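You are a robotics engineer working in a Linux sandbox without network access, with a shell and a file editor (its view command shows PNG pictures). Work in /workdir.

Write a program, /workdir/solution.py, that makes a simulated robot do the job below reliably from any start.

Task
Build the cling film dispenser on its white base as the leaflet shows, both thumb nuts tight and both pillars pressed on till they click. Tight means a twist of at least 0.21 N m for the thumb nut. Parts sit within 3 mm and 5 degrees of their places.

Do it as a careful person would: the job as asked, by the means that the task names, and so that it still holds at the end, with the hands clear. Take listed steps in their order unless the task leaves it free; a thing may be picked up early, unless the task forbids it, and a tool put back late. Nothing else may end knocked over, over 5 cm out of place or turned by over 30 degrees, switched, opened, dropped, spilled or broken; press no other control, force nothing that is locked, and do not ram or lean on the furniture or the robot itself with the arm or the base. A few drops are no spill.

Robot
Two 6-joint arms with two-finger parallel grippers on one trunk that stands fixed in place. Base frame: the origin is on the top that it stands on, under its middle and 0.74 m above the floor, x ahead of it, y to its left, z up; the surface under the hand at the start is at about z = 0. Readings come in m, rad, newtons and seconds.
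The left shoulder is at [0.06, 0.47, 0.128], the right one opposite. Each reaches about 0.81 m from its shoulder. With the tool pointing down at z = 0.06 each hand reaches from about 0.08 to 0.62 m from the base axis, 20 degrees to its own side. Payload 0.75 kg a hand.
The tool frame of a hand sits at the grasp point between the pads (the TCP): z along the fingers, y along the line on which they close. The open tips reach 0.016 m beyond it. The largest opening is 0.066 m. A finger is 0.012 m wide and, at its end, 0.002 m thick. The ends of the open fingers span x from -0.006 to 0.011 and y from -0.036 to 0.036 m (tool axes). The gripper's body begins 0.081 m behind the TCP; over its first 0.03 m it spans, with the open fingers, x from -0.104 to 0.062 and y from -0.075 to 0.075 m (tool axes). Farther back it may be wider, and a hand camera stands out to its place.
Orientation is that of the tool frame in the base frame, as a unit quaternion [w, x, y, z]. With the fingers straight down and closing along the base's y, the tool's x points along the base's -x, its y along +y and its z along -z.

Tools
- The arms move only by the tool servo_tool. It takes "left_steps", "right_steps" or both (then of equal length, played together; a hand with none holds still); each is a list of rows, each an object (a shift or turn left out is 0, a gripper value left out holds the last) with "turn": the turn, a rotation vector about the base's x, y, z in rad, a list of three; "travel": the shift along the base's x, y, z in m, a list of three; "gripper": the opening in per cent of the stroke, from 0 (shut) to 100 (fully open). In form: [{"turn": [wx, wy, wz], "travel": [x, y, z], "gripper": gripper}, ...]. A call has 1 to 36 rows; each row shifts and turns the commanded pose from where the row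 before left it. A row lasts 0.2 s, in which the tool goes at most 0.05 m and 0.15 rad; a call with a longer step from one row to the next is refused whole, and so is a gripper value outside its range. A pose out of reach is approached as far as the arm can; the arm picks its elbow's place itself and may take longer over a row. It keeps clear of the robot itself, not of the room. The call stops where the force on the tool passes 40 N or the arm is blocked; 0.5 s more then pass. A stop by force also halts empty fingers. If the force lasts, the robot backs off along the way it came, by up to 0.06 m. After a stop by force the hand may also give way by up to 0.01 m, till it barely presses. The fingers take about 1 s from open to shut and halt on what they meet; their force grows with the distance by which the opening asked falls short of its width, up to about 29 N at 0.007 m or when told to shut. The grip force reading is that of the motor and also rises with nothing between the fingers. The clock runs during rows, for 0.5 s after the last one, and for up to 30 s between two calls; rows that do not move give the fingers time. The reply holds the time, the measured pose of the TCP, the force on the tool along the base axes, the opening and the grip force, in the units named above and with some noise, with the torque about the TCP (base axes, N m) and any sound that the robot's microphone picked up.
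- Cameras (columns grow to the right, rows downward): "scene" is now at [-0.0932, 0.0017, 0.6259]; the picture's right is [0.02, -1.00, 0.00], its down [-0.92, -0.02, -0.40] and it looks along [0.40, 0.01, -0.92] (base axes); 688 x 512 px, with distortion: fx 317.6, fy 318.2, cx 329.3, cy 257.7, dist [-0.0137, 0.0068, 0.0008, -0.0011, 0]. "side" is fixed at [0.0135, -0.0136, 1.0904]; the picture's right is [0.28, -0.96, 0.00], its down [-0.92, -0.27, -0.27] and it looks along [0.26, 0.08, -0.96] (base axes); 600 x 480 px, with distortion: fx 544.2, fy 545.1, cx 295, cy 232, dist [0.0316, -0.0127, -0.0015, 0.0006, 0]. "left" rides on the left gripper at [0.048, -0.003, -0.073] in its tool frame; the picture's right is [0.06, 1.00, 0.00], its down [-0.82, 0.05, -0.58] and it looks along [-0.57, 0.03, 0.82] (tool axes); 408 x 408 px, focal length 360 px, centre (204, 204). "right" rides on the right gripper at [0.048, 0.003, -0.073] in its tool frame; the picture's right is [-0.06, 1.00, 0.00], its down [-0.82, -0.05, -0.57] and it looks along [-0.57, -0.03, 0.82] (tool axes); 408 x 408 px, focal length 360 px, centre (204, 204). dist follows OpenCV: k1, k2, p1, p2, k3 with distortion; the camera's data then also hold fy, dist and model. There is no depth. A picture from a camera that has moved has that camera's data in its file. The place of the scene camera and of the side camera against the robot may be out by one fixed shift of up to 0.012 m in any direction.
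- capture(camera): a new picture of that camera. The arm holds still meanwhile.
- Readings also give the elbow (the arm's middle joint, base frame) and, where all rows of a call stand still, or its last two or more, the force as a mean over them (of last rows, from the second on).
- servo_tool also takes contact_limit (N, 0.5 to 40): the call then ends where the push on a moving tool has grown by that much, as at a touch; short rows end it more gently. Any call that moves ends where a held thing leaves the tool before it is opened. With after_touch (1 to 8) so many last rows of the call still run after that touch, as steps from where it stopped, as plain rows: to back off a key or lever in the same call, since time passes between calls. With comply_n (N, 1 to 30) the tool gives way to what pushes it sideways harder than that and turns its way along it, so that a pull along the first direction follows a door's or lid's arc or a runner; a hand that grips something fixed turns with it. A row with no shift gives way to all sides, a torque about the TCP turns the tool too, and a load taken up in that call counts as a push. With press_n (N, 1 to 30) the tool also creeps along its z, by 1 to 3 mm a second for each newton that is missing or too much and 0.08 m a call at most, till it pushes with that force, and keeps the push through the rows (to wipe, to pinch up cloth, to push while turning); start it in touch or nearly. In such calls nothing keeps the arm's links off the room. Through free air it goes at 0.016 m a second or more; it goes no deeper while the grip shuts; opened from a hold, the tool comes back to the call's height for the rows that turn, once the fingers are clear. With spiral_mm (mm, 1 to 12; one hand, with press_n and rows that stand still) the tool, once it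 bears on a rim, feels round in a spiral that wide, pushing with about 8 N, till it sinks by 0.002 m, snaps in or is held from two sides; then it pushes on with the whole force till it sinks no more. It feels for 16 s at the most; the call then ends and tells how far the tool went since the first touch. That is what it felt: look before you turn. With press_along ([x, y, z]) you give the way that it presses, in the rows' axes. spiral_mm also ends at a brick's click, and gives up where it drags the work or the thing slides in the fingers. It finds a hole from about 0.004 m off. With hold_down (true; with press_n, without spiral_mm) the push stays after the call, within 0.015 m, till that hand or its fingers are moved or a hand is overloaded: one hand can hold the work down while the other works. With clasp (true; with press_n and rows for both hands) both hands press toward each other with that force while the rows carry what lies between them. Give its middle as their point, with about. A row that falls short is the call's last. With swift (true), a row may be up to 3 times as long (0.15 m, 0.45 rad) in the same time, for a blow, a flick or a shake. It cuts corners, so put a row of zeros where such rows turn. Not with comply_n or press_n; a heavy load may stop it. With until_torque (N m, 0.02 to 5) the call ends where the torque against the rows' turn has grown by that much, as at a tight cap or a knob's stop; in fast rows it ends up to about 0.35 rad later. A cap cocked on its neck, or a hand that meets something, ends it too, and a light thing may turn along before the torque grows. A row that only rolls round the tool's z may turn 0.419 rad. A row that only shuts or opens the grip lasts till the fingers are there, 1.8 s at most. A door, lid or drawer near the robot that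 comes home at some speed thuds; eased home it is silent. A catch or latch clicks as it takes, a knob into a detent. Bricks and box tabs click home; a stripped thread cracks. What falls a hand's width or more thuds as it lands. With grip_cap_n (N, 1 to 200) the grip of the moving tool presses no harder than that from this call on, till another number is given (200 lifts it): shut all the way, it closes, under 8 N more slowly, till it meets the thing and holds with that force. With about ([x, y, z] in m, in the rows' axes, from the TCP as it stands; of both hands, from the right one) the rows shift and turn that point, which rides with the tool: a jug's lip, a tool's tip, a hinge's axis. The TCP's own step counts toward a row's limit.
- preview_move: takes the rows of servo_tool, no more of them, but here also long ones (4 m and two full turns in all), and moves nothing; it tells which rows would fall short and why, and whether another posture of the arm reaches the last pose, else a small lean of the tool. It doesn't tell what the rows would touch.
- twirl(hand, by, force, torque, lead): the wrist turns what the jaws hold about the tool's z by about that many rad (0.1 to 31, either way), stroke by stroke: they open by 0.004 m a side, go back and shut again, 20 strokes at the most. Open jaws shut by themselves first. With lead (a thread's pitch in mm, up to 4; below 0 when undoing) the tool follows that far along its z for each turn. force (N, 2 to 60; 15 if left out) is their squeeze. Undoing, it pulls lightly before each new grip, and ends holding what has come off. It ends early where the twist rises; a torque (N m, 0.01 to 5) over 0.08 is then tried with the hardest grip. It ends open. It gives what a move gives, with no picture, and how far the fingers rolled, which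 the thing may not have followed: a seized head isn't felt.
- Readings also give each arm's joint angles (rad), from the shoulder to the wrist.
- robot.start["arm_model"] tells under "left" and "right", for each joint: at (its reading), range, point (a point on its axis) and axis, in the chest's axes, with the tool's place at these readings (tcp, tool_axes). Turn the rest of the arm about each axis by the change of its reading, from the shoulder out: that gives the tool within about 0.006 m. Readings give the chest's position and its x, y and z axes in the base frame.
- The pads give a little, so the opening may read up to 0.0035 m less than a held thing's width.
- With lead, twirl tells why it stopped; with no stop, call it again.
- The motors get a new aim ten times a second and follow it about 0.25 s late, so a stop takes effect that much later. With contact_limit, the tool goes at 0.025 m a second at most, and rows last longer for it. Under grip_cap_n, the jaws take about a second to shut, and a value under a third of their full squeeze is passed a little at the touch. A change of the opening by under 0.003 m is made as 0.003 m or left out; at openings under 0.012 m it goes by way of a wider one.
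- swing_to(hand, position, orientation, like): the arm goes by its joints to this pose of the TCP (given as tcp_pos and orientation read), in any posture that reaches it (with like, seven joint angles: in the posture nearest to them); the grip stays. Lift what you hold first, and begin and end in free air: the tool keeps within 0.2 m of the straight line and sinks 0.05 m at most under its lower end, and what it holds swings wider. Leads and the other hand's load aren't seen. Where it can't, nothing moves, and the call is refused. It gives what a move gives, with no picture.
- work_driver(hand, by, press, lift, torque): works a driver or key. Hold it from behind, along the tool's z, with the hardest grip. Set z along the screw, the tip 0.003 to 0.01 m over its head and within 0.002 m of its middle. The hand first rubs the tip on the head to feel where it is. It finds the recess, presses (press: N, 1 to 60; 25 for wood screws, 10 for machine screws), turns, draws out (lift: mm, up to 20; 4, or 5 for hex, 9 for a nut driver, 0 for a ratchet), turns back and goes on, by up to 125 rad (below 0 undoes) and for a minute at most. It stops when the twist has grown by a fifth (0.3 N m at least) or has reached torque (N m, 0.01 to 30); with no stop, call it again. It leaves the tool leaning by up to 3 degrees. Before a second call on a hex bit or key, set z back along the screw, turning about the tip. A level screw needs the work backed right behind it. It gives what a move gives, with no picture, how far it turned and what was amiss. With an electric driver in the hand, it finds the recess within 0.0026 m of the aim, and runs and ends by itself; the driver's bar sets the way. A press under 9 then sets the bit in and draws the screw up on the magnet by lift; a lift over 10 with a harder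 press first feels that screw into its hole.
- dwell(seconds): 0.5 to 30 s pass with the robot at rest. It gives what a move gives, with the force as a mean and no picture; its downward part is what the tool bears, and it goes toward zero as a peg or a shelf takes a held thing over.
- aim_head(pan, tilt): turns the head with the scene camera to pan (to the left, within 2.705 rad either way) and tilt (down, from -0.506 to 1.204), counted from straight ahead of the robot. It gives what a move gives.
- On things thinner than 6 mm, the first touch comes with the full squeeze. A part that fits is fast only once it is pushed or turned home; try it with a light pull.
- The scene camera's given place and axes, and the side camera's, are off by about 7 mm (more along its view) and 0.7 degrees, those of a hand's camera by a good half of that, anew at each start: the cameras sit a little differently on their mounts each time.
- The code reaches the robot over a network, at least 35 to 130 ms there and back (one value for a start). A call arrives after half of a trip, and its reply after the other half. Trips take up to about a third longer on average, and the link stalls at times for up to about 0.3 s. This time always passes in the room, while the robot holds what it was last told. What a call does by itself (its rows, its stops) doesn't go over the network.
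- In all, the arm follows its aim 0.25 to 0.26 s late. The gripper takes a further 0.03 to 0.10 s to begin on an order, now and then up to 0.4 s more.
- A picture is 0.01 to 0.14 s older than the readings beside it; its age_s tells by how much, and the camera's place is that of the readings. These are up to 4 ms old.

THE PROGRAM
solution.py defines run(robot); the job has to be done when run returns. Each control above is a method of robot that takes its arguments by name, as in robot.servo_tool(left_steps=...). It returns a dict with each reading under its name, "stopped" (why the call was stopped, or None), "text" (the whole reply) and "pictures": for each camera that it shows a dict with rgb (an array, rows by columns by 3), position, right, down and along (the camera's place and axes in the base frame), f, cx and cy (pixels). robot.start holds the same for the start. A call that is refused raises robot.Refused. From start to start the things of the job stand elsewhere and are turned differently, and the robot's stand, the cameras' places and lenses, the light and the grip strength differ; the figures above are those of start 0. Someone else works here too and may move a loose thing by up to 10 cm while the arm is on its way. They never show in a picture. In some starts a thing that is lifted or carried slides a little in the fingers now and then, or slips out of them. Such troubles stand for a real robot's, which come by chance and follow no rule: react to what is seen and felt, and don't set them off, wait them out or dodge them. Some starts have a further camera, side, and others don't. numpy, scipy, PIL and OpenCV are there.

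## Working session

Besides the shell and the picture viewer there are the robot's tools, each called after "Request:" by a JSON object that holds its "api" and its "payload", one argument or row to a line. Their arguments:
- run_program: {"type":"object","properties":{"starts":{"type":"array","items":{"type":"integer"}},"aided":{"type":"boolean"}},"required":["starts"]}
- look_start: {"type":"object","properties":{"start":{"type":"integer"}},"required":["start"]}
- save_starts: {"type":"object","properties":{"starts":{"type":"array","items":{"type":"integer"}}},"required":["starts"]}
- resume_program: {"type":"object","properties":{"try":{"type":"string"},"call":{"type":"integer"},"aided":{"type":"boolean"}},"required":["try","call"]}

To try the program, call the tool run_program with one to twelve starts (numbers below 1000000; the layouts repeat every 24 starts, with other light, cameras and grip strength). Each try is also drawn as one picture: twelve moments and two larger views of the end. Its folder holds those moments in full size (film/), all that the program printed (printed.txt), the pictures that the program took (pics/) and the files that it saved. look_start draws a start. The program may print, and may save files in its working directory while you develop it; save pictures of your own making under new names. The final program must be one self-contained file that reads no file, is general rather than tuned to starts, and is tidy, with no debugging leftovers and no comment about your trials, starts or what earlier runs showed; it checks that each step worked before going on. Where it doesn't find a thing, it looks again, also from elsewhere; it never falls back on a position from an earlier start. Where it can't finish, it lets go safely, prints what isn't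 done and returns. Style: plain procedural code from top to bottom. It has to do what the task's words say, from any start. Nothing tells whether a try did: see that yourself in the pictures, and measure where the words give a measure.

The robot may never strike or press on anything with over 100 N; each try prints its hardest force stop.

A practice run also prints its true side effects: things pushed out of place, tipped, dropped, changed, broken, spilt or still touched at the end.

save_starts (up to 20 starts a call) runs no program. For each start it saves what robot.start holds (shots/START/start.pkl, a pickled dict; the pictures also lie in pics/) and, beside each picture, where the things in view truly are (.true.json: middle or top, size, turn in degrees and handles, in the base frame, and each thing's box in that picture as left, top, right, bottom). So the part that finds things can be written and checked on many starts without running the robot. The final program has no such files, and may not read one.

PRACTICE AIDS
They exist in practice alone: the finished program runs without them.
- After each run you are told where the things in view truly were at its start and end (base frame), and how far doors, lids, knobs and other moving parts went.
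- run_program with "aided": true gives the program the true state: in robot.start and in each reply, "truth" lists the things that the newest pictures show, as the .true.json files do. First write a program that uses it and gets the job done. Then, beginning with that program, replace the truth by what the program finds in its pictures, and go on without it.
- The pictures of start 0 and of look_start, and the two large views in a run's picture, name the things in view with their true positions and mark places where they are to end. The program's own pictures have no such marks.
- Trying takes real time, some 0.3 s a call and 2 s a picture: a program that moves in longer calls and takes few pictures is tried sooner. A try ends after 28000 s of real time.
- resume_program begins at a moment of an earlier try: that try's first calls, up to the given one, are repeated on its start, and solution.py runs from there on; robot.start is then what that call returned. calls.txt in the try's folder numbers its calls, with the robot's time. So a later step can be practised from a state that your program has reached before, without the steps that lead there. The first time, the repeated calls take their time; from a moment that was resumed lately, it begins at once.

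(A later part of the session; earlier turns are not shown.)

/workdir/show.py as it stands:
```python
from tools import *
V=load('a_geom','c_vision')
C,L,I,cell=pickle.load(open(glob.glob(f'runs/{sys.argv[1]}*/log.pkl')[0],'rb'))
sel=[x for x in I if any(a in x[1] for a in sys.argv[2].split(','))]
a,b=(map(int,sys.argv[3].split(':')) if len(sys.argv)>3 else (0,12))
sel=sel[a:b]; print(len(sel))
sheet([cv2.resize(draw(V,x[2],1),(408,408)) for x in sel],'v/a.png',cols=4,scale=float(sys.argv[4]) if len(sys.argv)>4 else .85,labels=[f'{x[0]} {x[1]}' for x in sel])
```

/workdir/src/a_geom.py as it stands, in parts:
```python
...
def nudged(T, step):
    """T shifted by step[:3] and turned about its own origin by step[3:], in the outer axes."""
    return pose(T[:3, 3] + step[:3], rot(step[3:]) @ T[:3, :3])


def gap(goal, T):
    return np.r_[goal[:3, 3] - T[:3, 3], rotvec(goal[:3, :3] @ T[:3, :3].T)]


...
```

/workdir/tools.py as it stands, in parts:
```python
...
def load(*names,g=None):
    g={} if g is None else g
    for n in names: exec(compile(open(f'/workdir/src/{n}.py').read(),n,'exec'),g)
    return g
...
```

```bash
cd /workdir && sed -n '/== nut/,/== roller/p' runs/011_start1/printed.txt | cut -c1-170; grep -E "held bracket|errors" runs/011_start1/printed.txt| cut -c1-170; python show.py 011 "locate pillar,held pillar,ring,roller" 3:19
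```

```text
== nut 107 17.012684637
survey [('nut', [113.0, -281.0], 0), ('nut', [180.0, -261.0], -2)]
carry right nut cost 5.0 lean 0.0 q [ 1.24 -0.24  2.6  -0.08  0.79 -0.11] [ 0.77  0.36  1.74 -0.08  1.05 -0.58]
  locate nut 0.95 [ 1.68 -0.79  1.89] [  0.17  -0.04 -28.46] sd [0.16 0.25 0.54]
  gripped nut w 27.5 [-0.47  0.35 -0.3 ]
  held nut 0.90 [-0.73 -0.15  1.49] [ 0.04 -2.58 -0.04] sd [ 0.18  0.18  0.25 10.6  10.58 20.01] w 27.5
  held nut 0.90 [ 0.19 -0.01 -0.71] [ 0.06 -0.71 -0.12] sd [ 0.17  0.18  0.33 11.45 10.13 22.79] w 27.5
  base right 0.92 [-0.31 -0.86  0.92] [ 0.15 -0.19 -0.03]
   lower 10.2 [-0.24 -0.12  9.13] [-0.08 -0.2   0.05]
   lower 1.2 [-0.15 -0.29  7.73] [ 0.12 -0.29 -0.04]
[(30, np.float64(-2.6)), (40, np.float64(-2.0)), (50, np.float64(2.9)), (60, np.float64(2.1)), (70, np.float64(7.4)), (80, np.float64(12.1)), (90, np.float64(12.1)), (100
  locate nut 0.11 [ 1.98 -3.06 -1.37] [  0.09   0.05 -20.73] sd [0.37 0.34 0.58]
  nut at [-0.15 -0.06 25.28]
0 True [-0.4  -0.23 -0.99] 0.006 [-0.07, -0.02, 0.0] [-0.2, -0.12, 0.0] 0.0282
1 True [ 0.06  0.33 -0.55] 0.003 [-0.17, 0.38, -0.06] [-0.27, 0.04, 0.0] 0.0282
2 True [ 0.1   0.37 -0.76] -0.001 [0.01, -0.09, 0.05] [-0.27, 0.09, 0.03] 0.0282
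3 True [-0.18 -0.27 -0.68] 0.005 [-0.02, -0.09, 0.03] [-0.15, -0.09, 0.05] 0.0275
  locate nut 0.10 [ 1.14 -2.96 -1.17] [0.1  0.02 3.72] sd [0.26 0.27 0.5 ]
  nut at [-0.15 -0.06 25.28]
4 True [-0.04  0.02 -0.61] 0.005 [-0.01, -0.14, -0.01] [-0.23, 0.07, 0.02] 0.0275
5 True [-0.    0.29 -1.96] 0.006 [-0.02, 0.12, -0.02] [-0.03, -0.15, 0.02] 0.0275
6 True [-0.3   0.28 -1.52] 0.005 [0.04, 0.0, -0.06] [0.0, -0.16, 0.07] 0.0275
7 True [ 0.07  0.47 -1.5 ] 0.006 [-0.05, 0.18, -0.05] [-0.17, 0.07, 0.05] 0.0279
  locate nut 0.11 [ 2.26 -1.93 -0.66] [-0.07  0.16 -6.13] sd [0.45 0.41 0.99]
  nut at [-0.15 -0.06 25.28]
8 True [-0.12  0.21 -1.36] 0.006 [-0.07, -0.04, 0.04] [-0.05, -0.19, 0.07] 0.0282
9 True [-0.06  0.58 -1.  ] 0.012 [-0.04, 0.16, 0.0] [-0.19, 0.02, 0.02] 0.0282
10 True [ 0.07  0.38 -1.  ] 0.013 [0.06, -0.15, 0.06] [-0.14, -0.1, 0.03] 0.0286
11 True [ 0.11  0.01 -0.83] 0.010 [-0.07, 0.0, 0.0] [-0.27, 0.07, 0.01] 0.0286
  locate nut 0.14 [ 2.92 -3.96 -0.88] [  0.05   0.07 -34.27] sd [0.43 0.35 0.8 ]
  nut at [-0.15 -0.06 25.28]
12 True [ 0.28  0.23 -0.85] 0.013 [-0.11, 0.24, -0.01] [-0.21, 0.07, 0.02] 0.0282
13 True [ 0.17  0.2  -0.85] 0.012 [-0.11, -0.01, -0.02] [-0.14, -0.13, 0.05] 0.0282
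14 True [-0.21  0.05 -0.99] 0.012 [-0.14, 0.32, -0.06] [-0.26, -0.01, 0.02] 0.0275
15 True [ 0.19  0.46 -0.87] 0.015 [-0.05, 0.14, -0.05] [-0.25, 0.05, 0.01] 0.0275
  locate nut 0.05 [ 0.09 -2.58 -0.25] [0.02 0.01 7.91] sd [0.52 0.42 1.02]
  nut at [-0.15 -0.06 25.28]
16 True [-0.29  0.31 -1.15] 0.010 [0.03, 0.08, -0.05] [-0.27, -0.01, -0.02] 0.0275
17 True [-0.37  0.05 -1.14] 0.020 [0.13, -0.24, -0.01] [-0.25, -0.01, 0.0] 0.0275
18 True [-0.11  0.37 -1.02] 0.020 [-0.02, -0.07, 0.03] [-0.15, 0.05, 0.01] 0.0279
19 True [ 0.13  0.7  -1.09] 0.017 [-0.15, 0.28, -0.01] [-0.23, 0.12, -0.06] 0.0282
  locate nut 0.06 [-1.42 -0.96 -0.09] [ 0.02 -0.04  7.2 ] sd [0.4  0.36 0.89]
  nut at [-0.15 -0.06 25.28]
20 True [ 0.2   0.65 -1.02] 0.017 [-0.07, -0.01, 0.03] [-0.21, 0.06, 0.05] 0.0282
21 True [-0.04  0.51 -0.99] 0.022 [-0.11, -0.04, 0.05] [-0.18, -0.08, 0.06] 0.0282
22 True [-0.15  0.29 -1.26] 0.020 [0.06, -0.09, 0.01] [-0.3, 0.02, 0.03] 0.0286
23 True [ 0.12  0.18 -0.99] 0.020 [0.09, -0.2, -0.01] [-0.2, -0.15, 0.03] 0.0282
  locate nut 0.04 [-1.39 -2.09 -0.32] [ 0.04 -0.04 10.83] sd [0.42 0.34 1.07]
  nut at [-0.15 -0.06 25.28]
24 True [ 0.23  0.58 -1.  ] 0.024 [0.04, -0.12, 0.04] [-0.32, -0.03, 0.04] 0.0282
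25 True [ 0.63  1.25 -0.92] 0.022 [0.13, -0.24, 0.03] [-0.19, 0.13, 0.01] 0.0279
26 True [-0.2  -0.03 -0.79] 0.026 [0.05, -0.17, 0.03] [-0.27, -0.03, -0.01] 0.0275
27 True [-0.18  0.13 -0.99] 0.024 [-0.06, -0.04, 0.0] [-0.13, 0.0, 0.02] 0.0275
  locate nut 0.12 [ 3.07 -3.4  -0.75] [ 0.11 -0.02 -3.94] sd [0.58 0.48 1.13]
  nut at [-0.15 -0.06 25.28]
28 True [ 0.01  0.56 -0.59] 0.024 [0.23, -0.36, 0.0] [-0.21, 0.01, 0.02] 0.0279
29 True [ 0.11  0.39 -0.51] 0.027 [0.14, -0.18, 0.01] [-0.2, -0.09, 0.02] 0.0282
30 True [ 0.32  0.65 -0.05] 0.029 [0.29, -0.25, 0.01] [-0.25, 0.03, 0.0] 0.0282
31 True [-0.07  0.25 -0.31] 0.029 [0.23, -0.33, 0.04] [-0.28, 0.03, -0.01] 0.0282
  locate nut 0.06 [ 1.65 -0.86 -0.55] [ 0.06  0.03 -7.7 ] sd [0.73 0.65 1.07]
  nut at [-0.15 -0.06 25.28]
32 True [0.41 0.68 0.25] 0.026 [0.31, -0.29, 0.01] [-0.31, -0.04, 0.02] 0.0282
33 True [-0.13 -0.29  0.02] 0.033 [0.09, -0.3, 0.06] [-0.31, 0.0, 0.0] 0.0282
   >> 277 servo_tool ['stopped in row 6 (right hand): the torque grew by the amount asked; the commanded pose is now the measured one']
STOPPED stopped in row 6 (right hand): the torque grew by the amount asked; the commanded pose is now the measured one
34 False [ 0.02 -0.36  0.09] 0.670 [0.18, -0.36, 0.06] [0.01, 0.06, -0.14] 0.0275
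     0 -0.922 lag 0.0290 [0.19, 0.31, 0.12] 0.0275
     1 -0.882 lag 0.0600 [-0.12, 0.45, 0.39] 0.0275
     2 -0.842 lag 0.0660 [0.06, 0.27, 0.48] 0.0275
     3 -0.802 lag 0.0690 [0.09, 0.13, 0.49] 0.0275
     4 -0.762 lag 0.0720 [0.11, -0.02, 0.59] 0.0279
     5 -0.722 lag 0.0790 [-0.04, -0.22, 0.65] 0.0279
     6 -0.682 lag 0.0750 [0.01, -0.1, 0.6] 0.0282
     7 -0.642 lag 0.0680 [0.04, 0.04, 0.51] 0.0282
     8 -0.602 lag 0.0560 [0.08, -0.14, 0.47] 0.0282
     9 -0.562 lag 0.0350 [0.0, -0.11, 0.33] 0.0275
     10 -0.522 lag 0.0380 [-0.04, -0.2, 0.35] 0.0275
     11 -0.482 lag 0.0470 [-0.03, -0.16, 0.39] 0.0275
     12 -0.442 lag 0.0610 [0.0, 0.04, 0.47] 0.0272
     13 -0.402 lag 0.0640 [0.06, 0.11, 0.54] 0.0272
     14 -0.362 lag 0.0620 [0.05, 0.15, 0.6] 0.0272
     15 -0.322 lag 0.0650 [0.01, 0.06, 0.56] 0.0272
     16 -0.282 lag 0.0220 [-0.06, -0.01, 0.25] 0.0262
     17 -1.352 lag 0.0615 [-0.28, 0.46, 0.31] 0.0275
     18 -1.312 lag 0.0825 [0.13, -0.14, 0.55] 0.0275
     19 -1.272 lag 0.0945 [0.09, -0.09, 0.63] 0.0279
     20 -1.232 lag 0.0795 [0.05, -0.13, 0.52] 0.0279
     21 -1.192 lag 0.0795 [0.03, -0.12, 0.59] 0.0282
     22 -1.152 lag 0.0745 [-0.05, -0.08, 0.53] 0.0282
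     23 -1.112 lag 0.0695 [-0.06, -0.02, 0.47] 0.0282
  locate nut 0.66 [-0.43  0.19  0.38] [ 0.01  0.02 17.8 ] sd [0.28 0.28 1.01]
== pillar 312 28.401152808
survey [('pillar', [231.0, -358.0], 0), ('pillar', [230.0, -275.0], 0)]
carry right pillar cost 0.0 lean 0.0 q [ 0.55 -0.23  2.52 -0.08  0.86 -0.01] [ 1.23  0.68  1.16 -0.07  1.32 -0.12]
  locate pillar 1.00 [ 1.12  0.34 -0.11] [ 0.08 -0.05 -0.1 ] sd [0.36 0.23 0.72]
  gripped pillar w 18.4 [-0.2  -0.2  -0.06]
  held pillar 0.91 [-0.3  -0.22  1.38] [-0.02  0.61 -0.17] sd [ 0.3   0.25  0.74  6.42  9.37 33.34] w 18.4
  held pillar 0.88 [-0.09 -0.04  0.35] [ 0.04  0.29 -0.12] sd [ 0.3   0.35  0.77 10.45  6.15 33.37] w 18.4
  base right 0.96 [-0.21 -0.55 -1.19] [-0.11  0.08 -0.09]
   lower 8.7 [ 0.36 -0.31  9.45] [ 0.02 -0.04 -0.02]
   lower -0.3 [0.3  0.68 0.46] [ 0.34 -0.04 -0.04]
   lower -3.0 [ 0.07  0.57 -0.67] [ 0.26 -0.3   0.22]
4 [ 0.33  1.01 -0.56] [-0.8, 0.2, 2.7]
8 [ 0.39  1.23 -0.76] [-0.6, -1.0, 9.8]
12 [ 0.55  1.69 -1.11] [-0.4, -1.0, 15.4]
   >> 341 servo_tool ['heard: snap']
16 [ 0.68  1.96 -1.89] [-1.6, -4.2, 16.5]
  locate pillar 0.95 [ 0.33  0.38 -0.73] [0.12 0.03 0.02] sd [0.33 0.43 0.9 ]
== pillar 349 30.767699152
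survey [('pillar', [230.0, -275.0], 0)]
carry right pillar cost 0.0 lean 0.0 q [ 0.83 -0.07  2.35 -0.08  0.88  0.  ] [ 1.11  0.29  1.82 -0.08  1.05  0.03]
  locate pillar 1.00 [ 1.88  0.04 -0.28] [ 0.13 -0.1   0.66] sd [0.3  0.27 0.69]
  gripped pillar w 18.4 [ 0.06 -0.77 -0.03]
  held pillar 0.93 [-0.26 -0.11  1.44] [-0.36  0.79 -0.16] sd [ 0.26  0.27  0.73  7.63  8.   33.12] w 18.4
  held pillar 0.88 [-0.08 -0.05  0.23] [ 0.05  0.08 -0.06] sd [ 0.32  0.36  0.8   9.31  7.63 33.53] w 18.4
  base right 0.89 [0.11 0.09 0.3 ] [ 0.13 -0.04  0.01]
   lower 8.7 [0.12 0.56 7.68] [ 0.03  0.12 -0.06]
   lower -0.3 [ 0.3   0.43 -0.51] [ 0.23 -0.08 -0.04]
   lower -3.0 [ 0.46  0.67 -0.79] [ 0.4  -0.17 -0.04]
4 [ 0.69  1.01 -0.88] [0.9, 0.7, 10.8]
8 [ 0.68  1.74 -0.77] [-3.3, -4.8, 15.1]
   >> 369 servo_tool ['heard: snap']
12 [ 0.68  1.73 -1.94] [-4.9, -7.1, 18.9]
  locate pillar 0.98 [ 0.01  0.45 -0.88] [ 0.13 -0.05  0.14] sd [0.36 0.4  0.9 ]
== ring 377 32.539709518
survey [('ring', [226.0, -487.0], 67)]
carry right ring cost 0.7 lean 0.0 q [-0.14 -0.17  2.5  -0.07  0.82 -1.35] [ 1.1   0.5   1.39 -0.08  1.26 -0.52]
  locate ring 0.93 [ 1.07  0.13 -0.45] [-0.26  0.21  0.07] sd [0.13 0.23 0.57]
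  gripped ring w 10.5 [-0.34 -0.01 -0.22]
  held ring 0.94 [ 3.96 -0.7   0.17] [-0.07 -0.31 -1.11] sd [ 0.22  0.27  0.9   7.06 13.55 10.48] w 10.5
  held ring 0.94 [-1.35 -0.12  1.8 ] [-0.02 -0.62  0.49] sd [ 0.12  0.37  0.94  8.71 12.73 10.22] w 10.5
  base right 0.96 [-0.05  0.46  0.06] [-0.28  0.15 -0.11]
   lower 8.0 [ 0.59  0.83 10.05] [ 0.51 -0.07 -0.15]
   lower -1.0 [1.16 2.49 2.69] [ 0.64 -0.02 -0.18]
   lower -3.0 [1.47 2.84 0.63] [ 0.9  -0.16 -0.3 ]
  locate ring 0.71 [3.1  0.55 0.37] [-0.26  0.15  3.07] sd [0.1  0.32 0.78]
== roller 399 35.974766095
left errors [-12.93   7.67  -0.8   -2.24   6.59   5.09  -1.18  -3.01  36.59 -18.04 -23.75   0.22   0.74  -0.21   5.5   -2.29  -0.77] misfit [25.48 21.4   7.64  6.87 10.17
right errors [-15.49   2.6    0.33   2.31   3.39 -24.88   2.15  -0.64  70.9  -13.03  21.42   0.08  -0.3   -0.62  -3.22  -1.4    0.39] misfit [5.89 0.48 2.19 3.83 5.11 9.8
  held bracket 0.92 [ 0.34  0.25 -0.61] [-0.27  0.08  0.15] sd [0.43 0.16 0.56 3.18 4.66 1.98] w 5.4
  held bracket 0.93 [-0.08 -0.03  0.51] [-0.04 -0.14 -0.19] sd [0.42 0.17 0.55 3.33 4.43 1.75] w 5.4
  held bracket 0.94 [-0.18  0.39  0.14] [-0.48 -0.2   0.02] sd [0.4  0.17 0.52 3.28 3.86 1.78] w 5.4
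  held bracket 0.86 [-0.92 -0.78  2.45] [ 0.54 -0.15  0.16] sd [0.3  0.15 0.33 2.32 7.58 1.06] w 5.4
  held bracket 0.72 [-0.08  0.    0.23] [-0.01 -0.18 -0.01] sd [0.36 0.3  0.83 3.96 7.93 1.75] w 5.4
16
```

View /workdir/v/a.png

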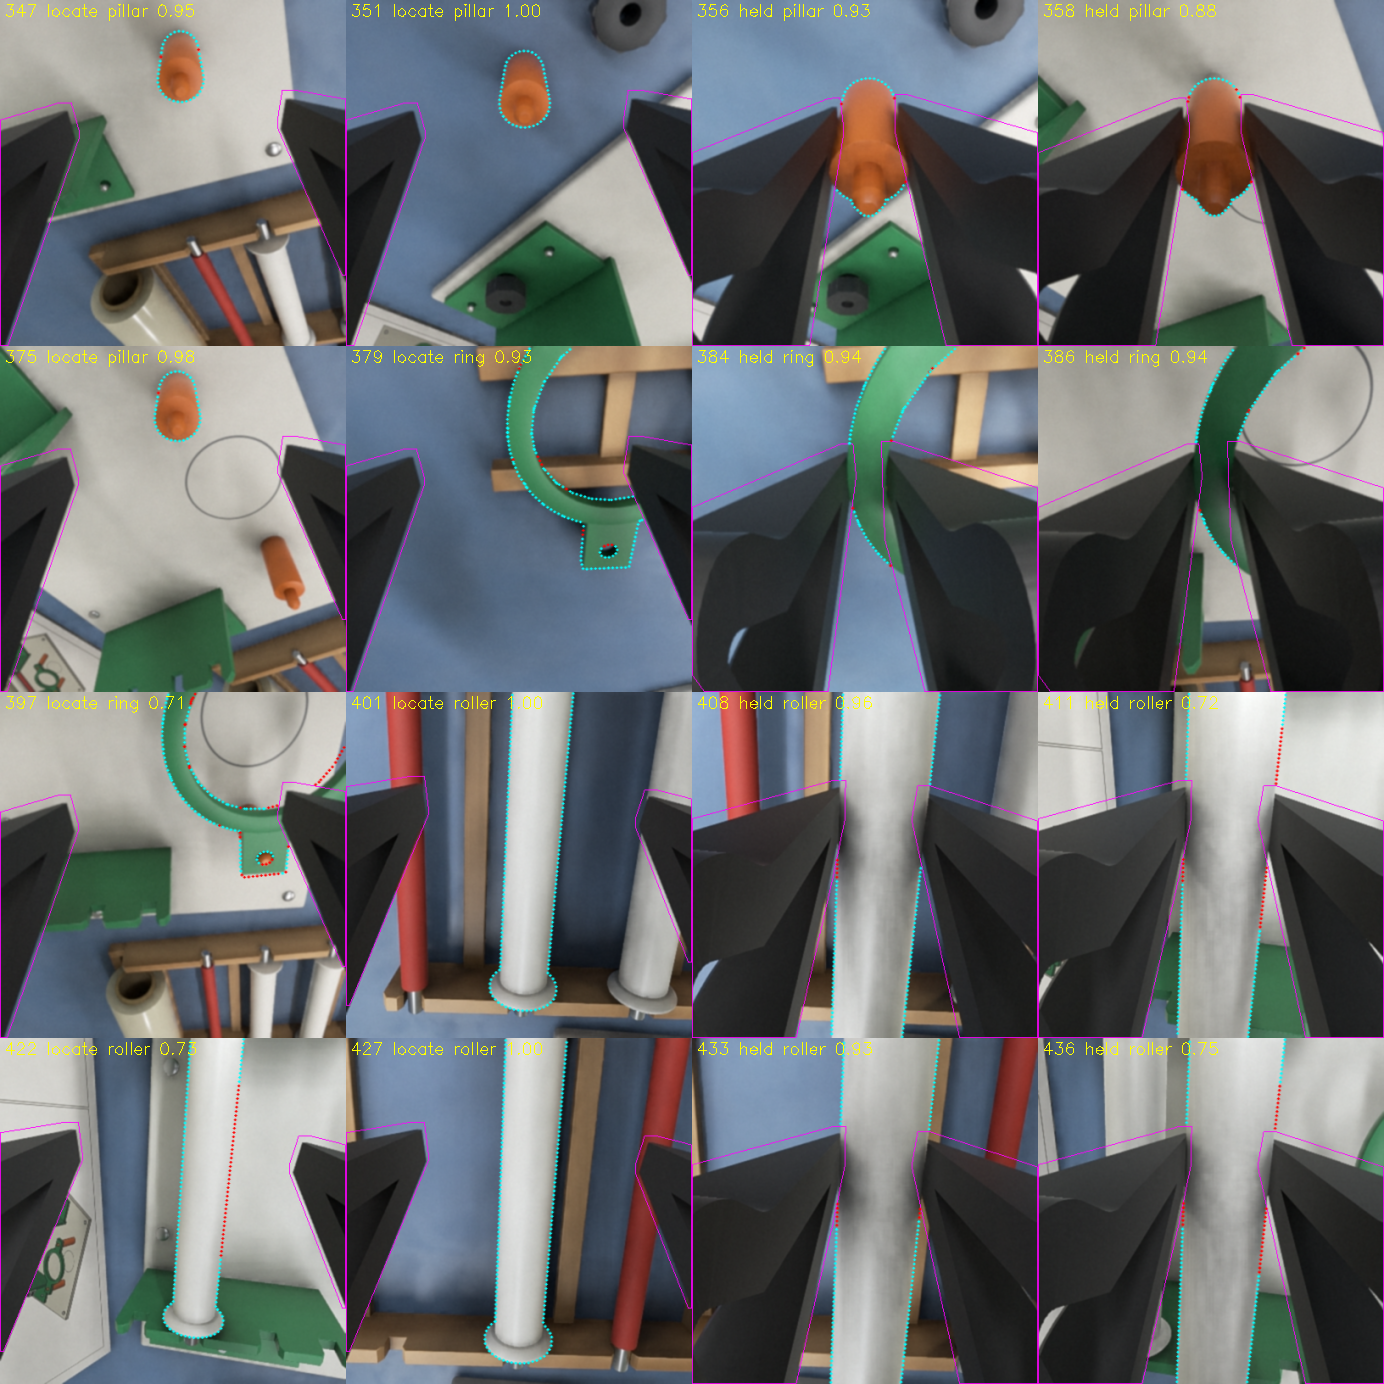

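```bash
cd /workdir
python - <<'EOF'
from tools import *
V=load('a_geom','b_shapes','c_vision','d_arm','e_scene','f_hand','g_plan',g={'LOG':[]}); globals().update(V)
np.set_printoptions(linewidth=220,suppress=True,precision=2)
C,L,I,cell=pickle.load(open('runs/011_start1/log.pkl','rb'))
for nd,nt in ((4,4),(4,3),(5,5)):
    A=np.eye(4);B=np.eye(4);o=[]
    for i,(n,kw,r) in enumerate(C[:277]):
        for row in kw.get('right_steps',[]):
            A=nudged(A,np.r_[row['travel'],row['turn']]); B=nudged(B,np.r_[np.round(row['travel'],nd),np.round(row['turn'],nt)])
        if i in (125,180,230,276): o.append(gap(B,A)*1000)
    print(nd,nt,*o)
print(cell['arms']['left']['axes'])
print([ (kw['right_steps'][0],len(kw['right_steps'])) for n,kw,r in C[200:205] if 'right_steps' in kw])
EOF
```

```text
4 4 [-0.25  0.35  0.25  0.18  0.73 -0.18] [-0.41  0.32  0.13  1.85  1.41 -0.67] [-0.41  0.32  0.13  5.41  2.67  0.12] [-0.34  0.34  0.13 -1.09 11.3  -1.85]
4 3 [-0.25  0.35  0.25 -0.55  1.66 -6.54] [-0.41  0.32  0.13  1.14 11.96  0.27] [-0.41  0.32  0.13 -3.04 27.75 -0.44] [ -0.34   0.34   0.13 -47.5    9.09  12.41]
5 5 [ 0.11 -0.12 -0.05 -0.12  0.08 -0.06] [ 0.1  -0.12 -0.06  0.19  0.17 -0.34] [ 0.11 -0.12 -0.06  0.69  0.12 -0.85] [ 0.17 -0.12 -0.06  0.21  0.95 -1.01]
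[[ 0.    0.   -1.  ]
 [ 0.81  0.58  0.  ]
 [ 0.81  0.58  0.  ]
 [-0.57  0.8  -0.18]
 [ 0.81  0.58  0.  ]
 [ 0.01 -0.02  1.  ]]
[({'travel': [np.float64(0.0), np.float64(0.0), np.float64(0.0)], 'turn': [np.float64(0.0), np.float64(0.0), np.float64(0.0)], 'gripper': 0.0}, 3), ({'travel': [np.float64(5.864631613228255e-06), np.float64(6.24818027727958e-06), np.float64(1.5951203305442085e-07)], 'turn': [np.float64(0.008395780768586733), np.float64(-0.004463893025939956), np.float64(-0.12827026379376277)]}, 9), ({'travel': [np.float64(0.0), np.float64(0.0), np.float64(0.0)], 'turn': [np.float64(0.0), np.float64(0.0), np.float64(0.0)], 'gripper': 53.03030303030303}, 3), ({'travel': [np.float64(-8.882059419457189e-06), np.float64(1.4074781043427187e-06), np.float64(-6.379317546434393e-07)], 'turn': [np.float64(-0.008832002669887935), np.float64(0.004695824749344026), np.float64(0.13493483733311465)]}, 9), ({'travel': [np.float64(0.0), np.float64(0.0), np.float64(0.0)], 'turn': [np.float64(0.0), np.float64(0.0), np.float64(0.0)], 'gripper': 0.0}, 3)]
```

```bash
cd /workdir && ls && wc -l src/*.py && cat mk.sh && cat src/a_geom.py src/devlog.py src/b_shapes.py
```

```text
G.pkl
G2.pkl
__pycache__
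an1.py
an10.py
an11.py
an12.py
an13.py
an2.py
an3.py
an4.py
an5.py
an6.py
an7.py
an8.py
an9.py
cams5.pkl
init5.pkl
mk.sh
pics
pnp9.pkl
runs
shots
show.py
solution.py
src
start0
tools.py
v
   97 src/a_geom.py
   73 src/b_shapes.py
  215 src/c_vision.py
  228 src/d_arm.py
   31 src/dev.py
   18 src/devlog.py
   61 src/e_scene.py
   65 src/exp.py
  129 src/f_hand.py
   83 src/g_plan.py
  145 src/h_work.py
   33 src/kin.py
   35 src/models_dev.py
 1213 total
cd /workdir; cat src/a_geom.py src/devlog.py src/b_shapes.py src/c_vision.py src/d_arm.py src/e_scene.py src/f_hand.py src/g_plan.py src/h_work.py src/${1:-exp}.py > solution.py; python -m py_compile solution.py
import cv2
import numpy as np
from scipy.spatial import ConvexHull
from scipy.spatial.transform import Rotation

MM = 0.001
DEG = np.pi / 180


# ---------------------------------------------------------------- poses

def rot(vector):
    return cv2.Rodrigues(np.asarray(vector, float))[0]


def rotvec(matrix):
    return Rotation.from_matrix(matrix).as_rotvec()


def pose(position=(0, 0, 0), axes=np.eye(3)):
    T = np.eye(4)
    T[:3, :3], T[:3, 3] = axes, position
    return T


def flat(x, y, z=0.0, yaw=0.0):
    return pose((x, y, z), rot((0, 0, yaw)))


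def inv(T):
    return pose(-T[:3, :3].T @ T[:3, 3], T[:3, :3].T)


def apply(T, points):
    return np.asarray(points, float) @ T[:3, :3].T + T[:3, 3]


def nudged(T, step):
    """T shifted by step[:3] and turned about its own origin by step[3:], in the outer axes."""
    return pose(T[:3, 3] + step[:3], rot(step[3:]) @ T[:3, :3])


def gap(goal, T):
    return np.r_[goal[:3, 3] - T[:3, 3], rotvec(goal[:3, :3] @ T[:3, :3].T)]


def raised(T, height):
    return pose(T[:3, 3] + (0, 0, height), T[:3, :3])


def yaw_of(T):
    return np.arctan2(T[1, 0], T[0, 0])


def wrap(angle):
    return (angle + np.pi) % (2 * np.pi) - np.pi


def norm(vector):
    return float(np.linalg.norm(vector))


# ---------------------------------------------------------------- shapes
# A shape is a list of pieces: convex solids, and rims (closed lines drawn on a face).

def solid(points, colour):
    points = np.asarray(points, float) * MM
    planes = np.unique(np.round(ConvexHull(points).equations, 6), axis=0)
    return {'points': points, 'planes': planes, 'colour': colour}


def rim(points, colour):
    return {'points': np.asarray(points, float) * MM, 'planes': None, 'colour': colour}


def block(xs, ys, zs):
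    return [(x, y, z) for x in xs for y in ys for z in zs]


def turned(profile, x=0.0, y=0.0, sides=24):
    """Points of an upright round body from (radius, height) pairs."""
    angles = np.arange(sides) * 2 * np.pi / sides
    return np.array([(x + r * np.cos(a), y + r * np.sin(a), z) for r, z in profile for a in angles])


def lying(profile):
    """The same with its axis along x."""
    return turned(profile)[:, [2, 0, 1]]


def moved(shape, T):
    pieces = []
    for piece in shape:
        planes = None if piece['planes'] is None else piece['planes'] @ inv(T)
        pieces.append({'points': apply(T, piece['points']), 'planes': planes, 'colour': piece['colour']})
    return pieces


import pickle, time, traceback
LOG, CALLS, IMS = [], [], []
class Spy:
    def __init__(s, robot): s.r = robot; s.start = robot.start; s.Refused = robot.Refused; CALLS.append(('start', {}, robot.start))
    def __getattr__(s, name):
        def f(**kw):
            r = getattr(s.r, name)(**kw); CALLS.append((name, kw, r))
            extra = [x for x in r['text'].split('\n') if not x.startswith(('time', 'left_', 'right_', 'chest', 'head', 'left joints', 'right joints', 'taken'))]
            if extra: print('   >>', len(CALLS) - 1, name, extra)
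            return r
        return f
def SHOW(view, tag):
    IMS.append((len(CALLS) - 1, tag, dict(view, rgb=np.clip(view['rgb'], 0, 255).astype(np.uint8))))
def dump(cell=None):
    if cell:
        cell = dict(cell, robot=None, arms={k: dict(a, robot=None) for k, a in cell['arms'].items()})
    pickle.dump((CALLS, LOG, IMS, cell), open('log.pkl', 'wb'))

# The base's frame: middle of its top face, x away from the robot, y to the left. Sizes in mm.
STUD, PEG, WALL_Y = (56.5, 138.0), (-67.1, 68.0), 90.0
SLOTS = {'roller': 21.1, 'rod': 53.1}


def base_shape():
    shape = [solid(block((-123.5, 123.5), (-164, 164), (-10.3, 0)), 'pale'),
             rim(turned([(31.05, 0)], PEG[0], sides=48), 'line')]
    for s in (-1, 1):
        for x, y in ((110.5, 60.15), (-107.5, 148.1)):
            shape.append(solid(turned([(5.7, 0), (5.7, 0.8), (3.4, 2)], x, s * y), 'grey'))
        for x in (STUD[0] - 45, STUD[0] + 45):
            shape.append(solid(turned([(2.9, 0), (2.9, 8.4), (1.5, 11)], x, s * STUD[1]), 'grey'))
        shape.append(solid(turned([(3.9, 0), (3.9, 20.4), (3.1, 21.2)], STUD[0], s * STUD[1]), 'grey'))
        shape.append(solid(turned([(4.9, 0), (4.9, 11.3), (3.5, 13.7)], PEG[0], s * PEG[1]), 'grey'))
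    return shape


def bracket_shape():
    """Origin under the middle of the wall, x along the wall, y toward the foot."""
    shape = [solid(block((-60, 60), (-3, 63), (0, 6)), 'green'), solid(block((-66, 66), (-3, 3), (0, 63)), 'green')]
    cuts = [-66, -57.9, -48.3, -25.9, -16.3, 16.3, 25.9, 48.3, 57.9, 66]
    for a, b in zip(cuts[::2], cuts[1::2]):
        top = block((a + 2, b - 2), (-3, 3), (78,))
        shape.append(solid(block((a, b), (-3, 3), (58, 74.5)) + top, 'green'))
    return shape + [rim(turned([(r, 6)], x, 45), 'hole') for x, r in ((-45, 3.5), (0, 4.55), (45, 3.5))]


def ring_shape():
    """Origin in the middle of the underside, x through the ears."""
    shape = []
    for k in range(24):
        angles = (k + np.array([-0.05, 0.5, 1.05])) * np.pi / 12
        shape.append(solid([(r * np.cos(a), r * np.sin(a), z) for r in (40, 50) for a in angles for z in (0, 8)], 'green'))
    for s in (-1, 1):
        shape += [solid(block((45 * s, 81 * s), (-13, 13), (0, 8)), 'green'), rim(turned([(4.7, 8)], PEG[1] * s), 'hole')]
    return shape


def nut_shape():
    ribs = [solid(turned([(2.4, 5.5), (2.4, 18.3)], x, y, 10), 'black') for x, y, _ in turned([(12.6, 0)], sides=8)]
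    return [solid(turned([(14.05, 5), (14.05, 19)], sides=32), 'black'), rim(turned([(4.2, 19)]), 'hole')] + ribs


def finger_shape(width):
    tip = [(x, y, 16) for x in (-0.4, 9.5) for y in (0.1, 1.7)]
    root = [(22.6, -2.4, -44), (22.6, 25.7, -44), (-21.3, 5.9, -44), (-21.3, 25.7, -44)]
    return [solid([(x, s * (y + width / 2 / MM), z) for x, y, z in tip + root], 'dark') for s in (-1, 1)]


def fixtures_shape():
    """The feet of the two arms and the camera pole, in the robot's frame."""
    shape = [solid(turned([(52, 0), (52, 25)], sides=12), 'dark'), solid(turned([(34, 0), (34, 400)], sides=12), 'dark')]
    for y in (-470, 470):
        shape += [solid(turned([(radius, 0), (radius, top)], 60, y, 12), 'dark') for radius, top in ((108, 20), (70, 160))]
    return shape


SHAPES = {
    'base': base_shape(),
    'robot': fixtures_shape(),
    'bracket': bracket_shape(),
    'ring': ring_shape(),
    'nut': nut_shape(),
    'pillar': [solid(turned([(10, 0), (10, 45)]), 'orange'), solid(turned([(4, 44), (4, 55), (2.2, 58)]), 'orange')],
    'rod': [solid(lying([(6.5, -88.5), (6.5, 88.5)]), 'red')],
    'roller': [solid(lying([(12, -83), (12, 83)]), 'white')]
    + [solid(lying([(14, 83 * s), (17, 86.3 * s), (17, 88 * s)]), 'white') for s in (-1, 1)],
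    'film': [solid(lying([(30, -80), (30, 80)]), 'pale')],
    'leaflet': [solid(block((0, 4), (-210, 210), (0,)) + block((130, 134), (-210, 210), (265,)), 'pale')],
}
```

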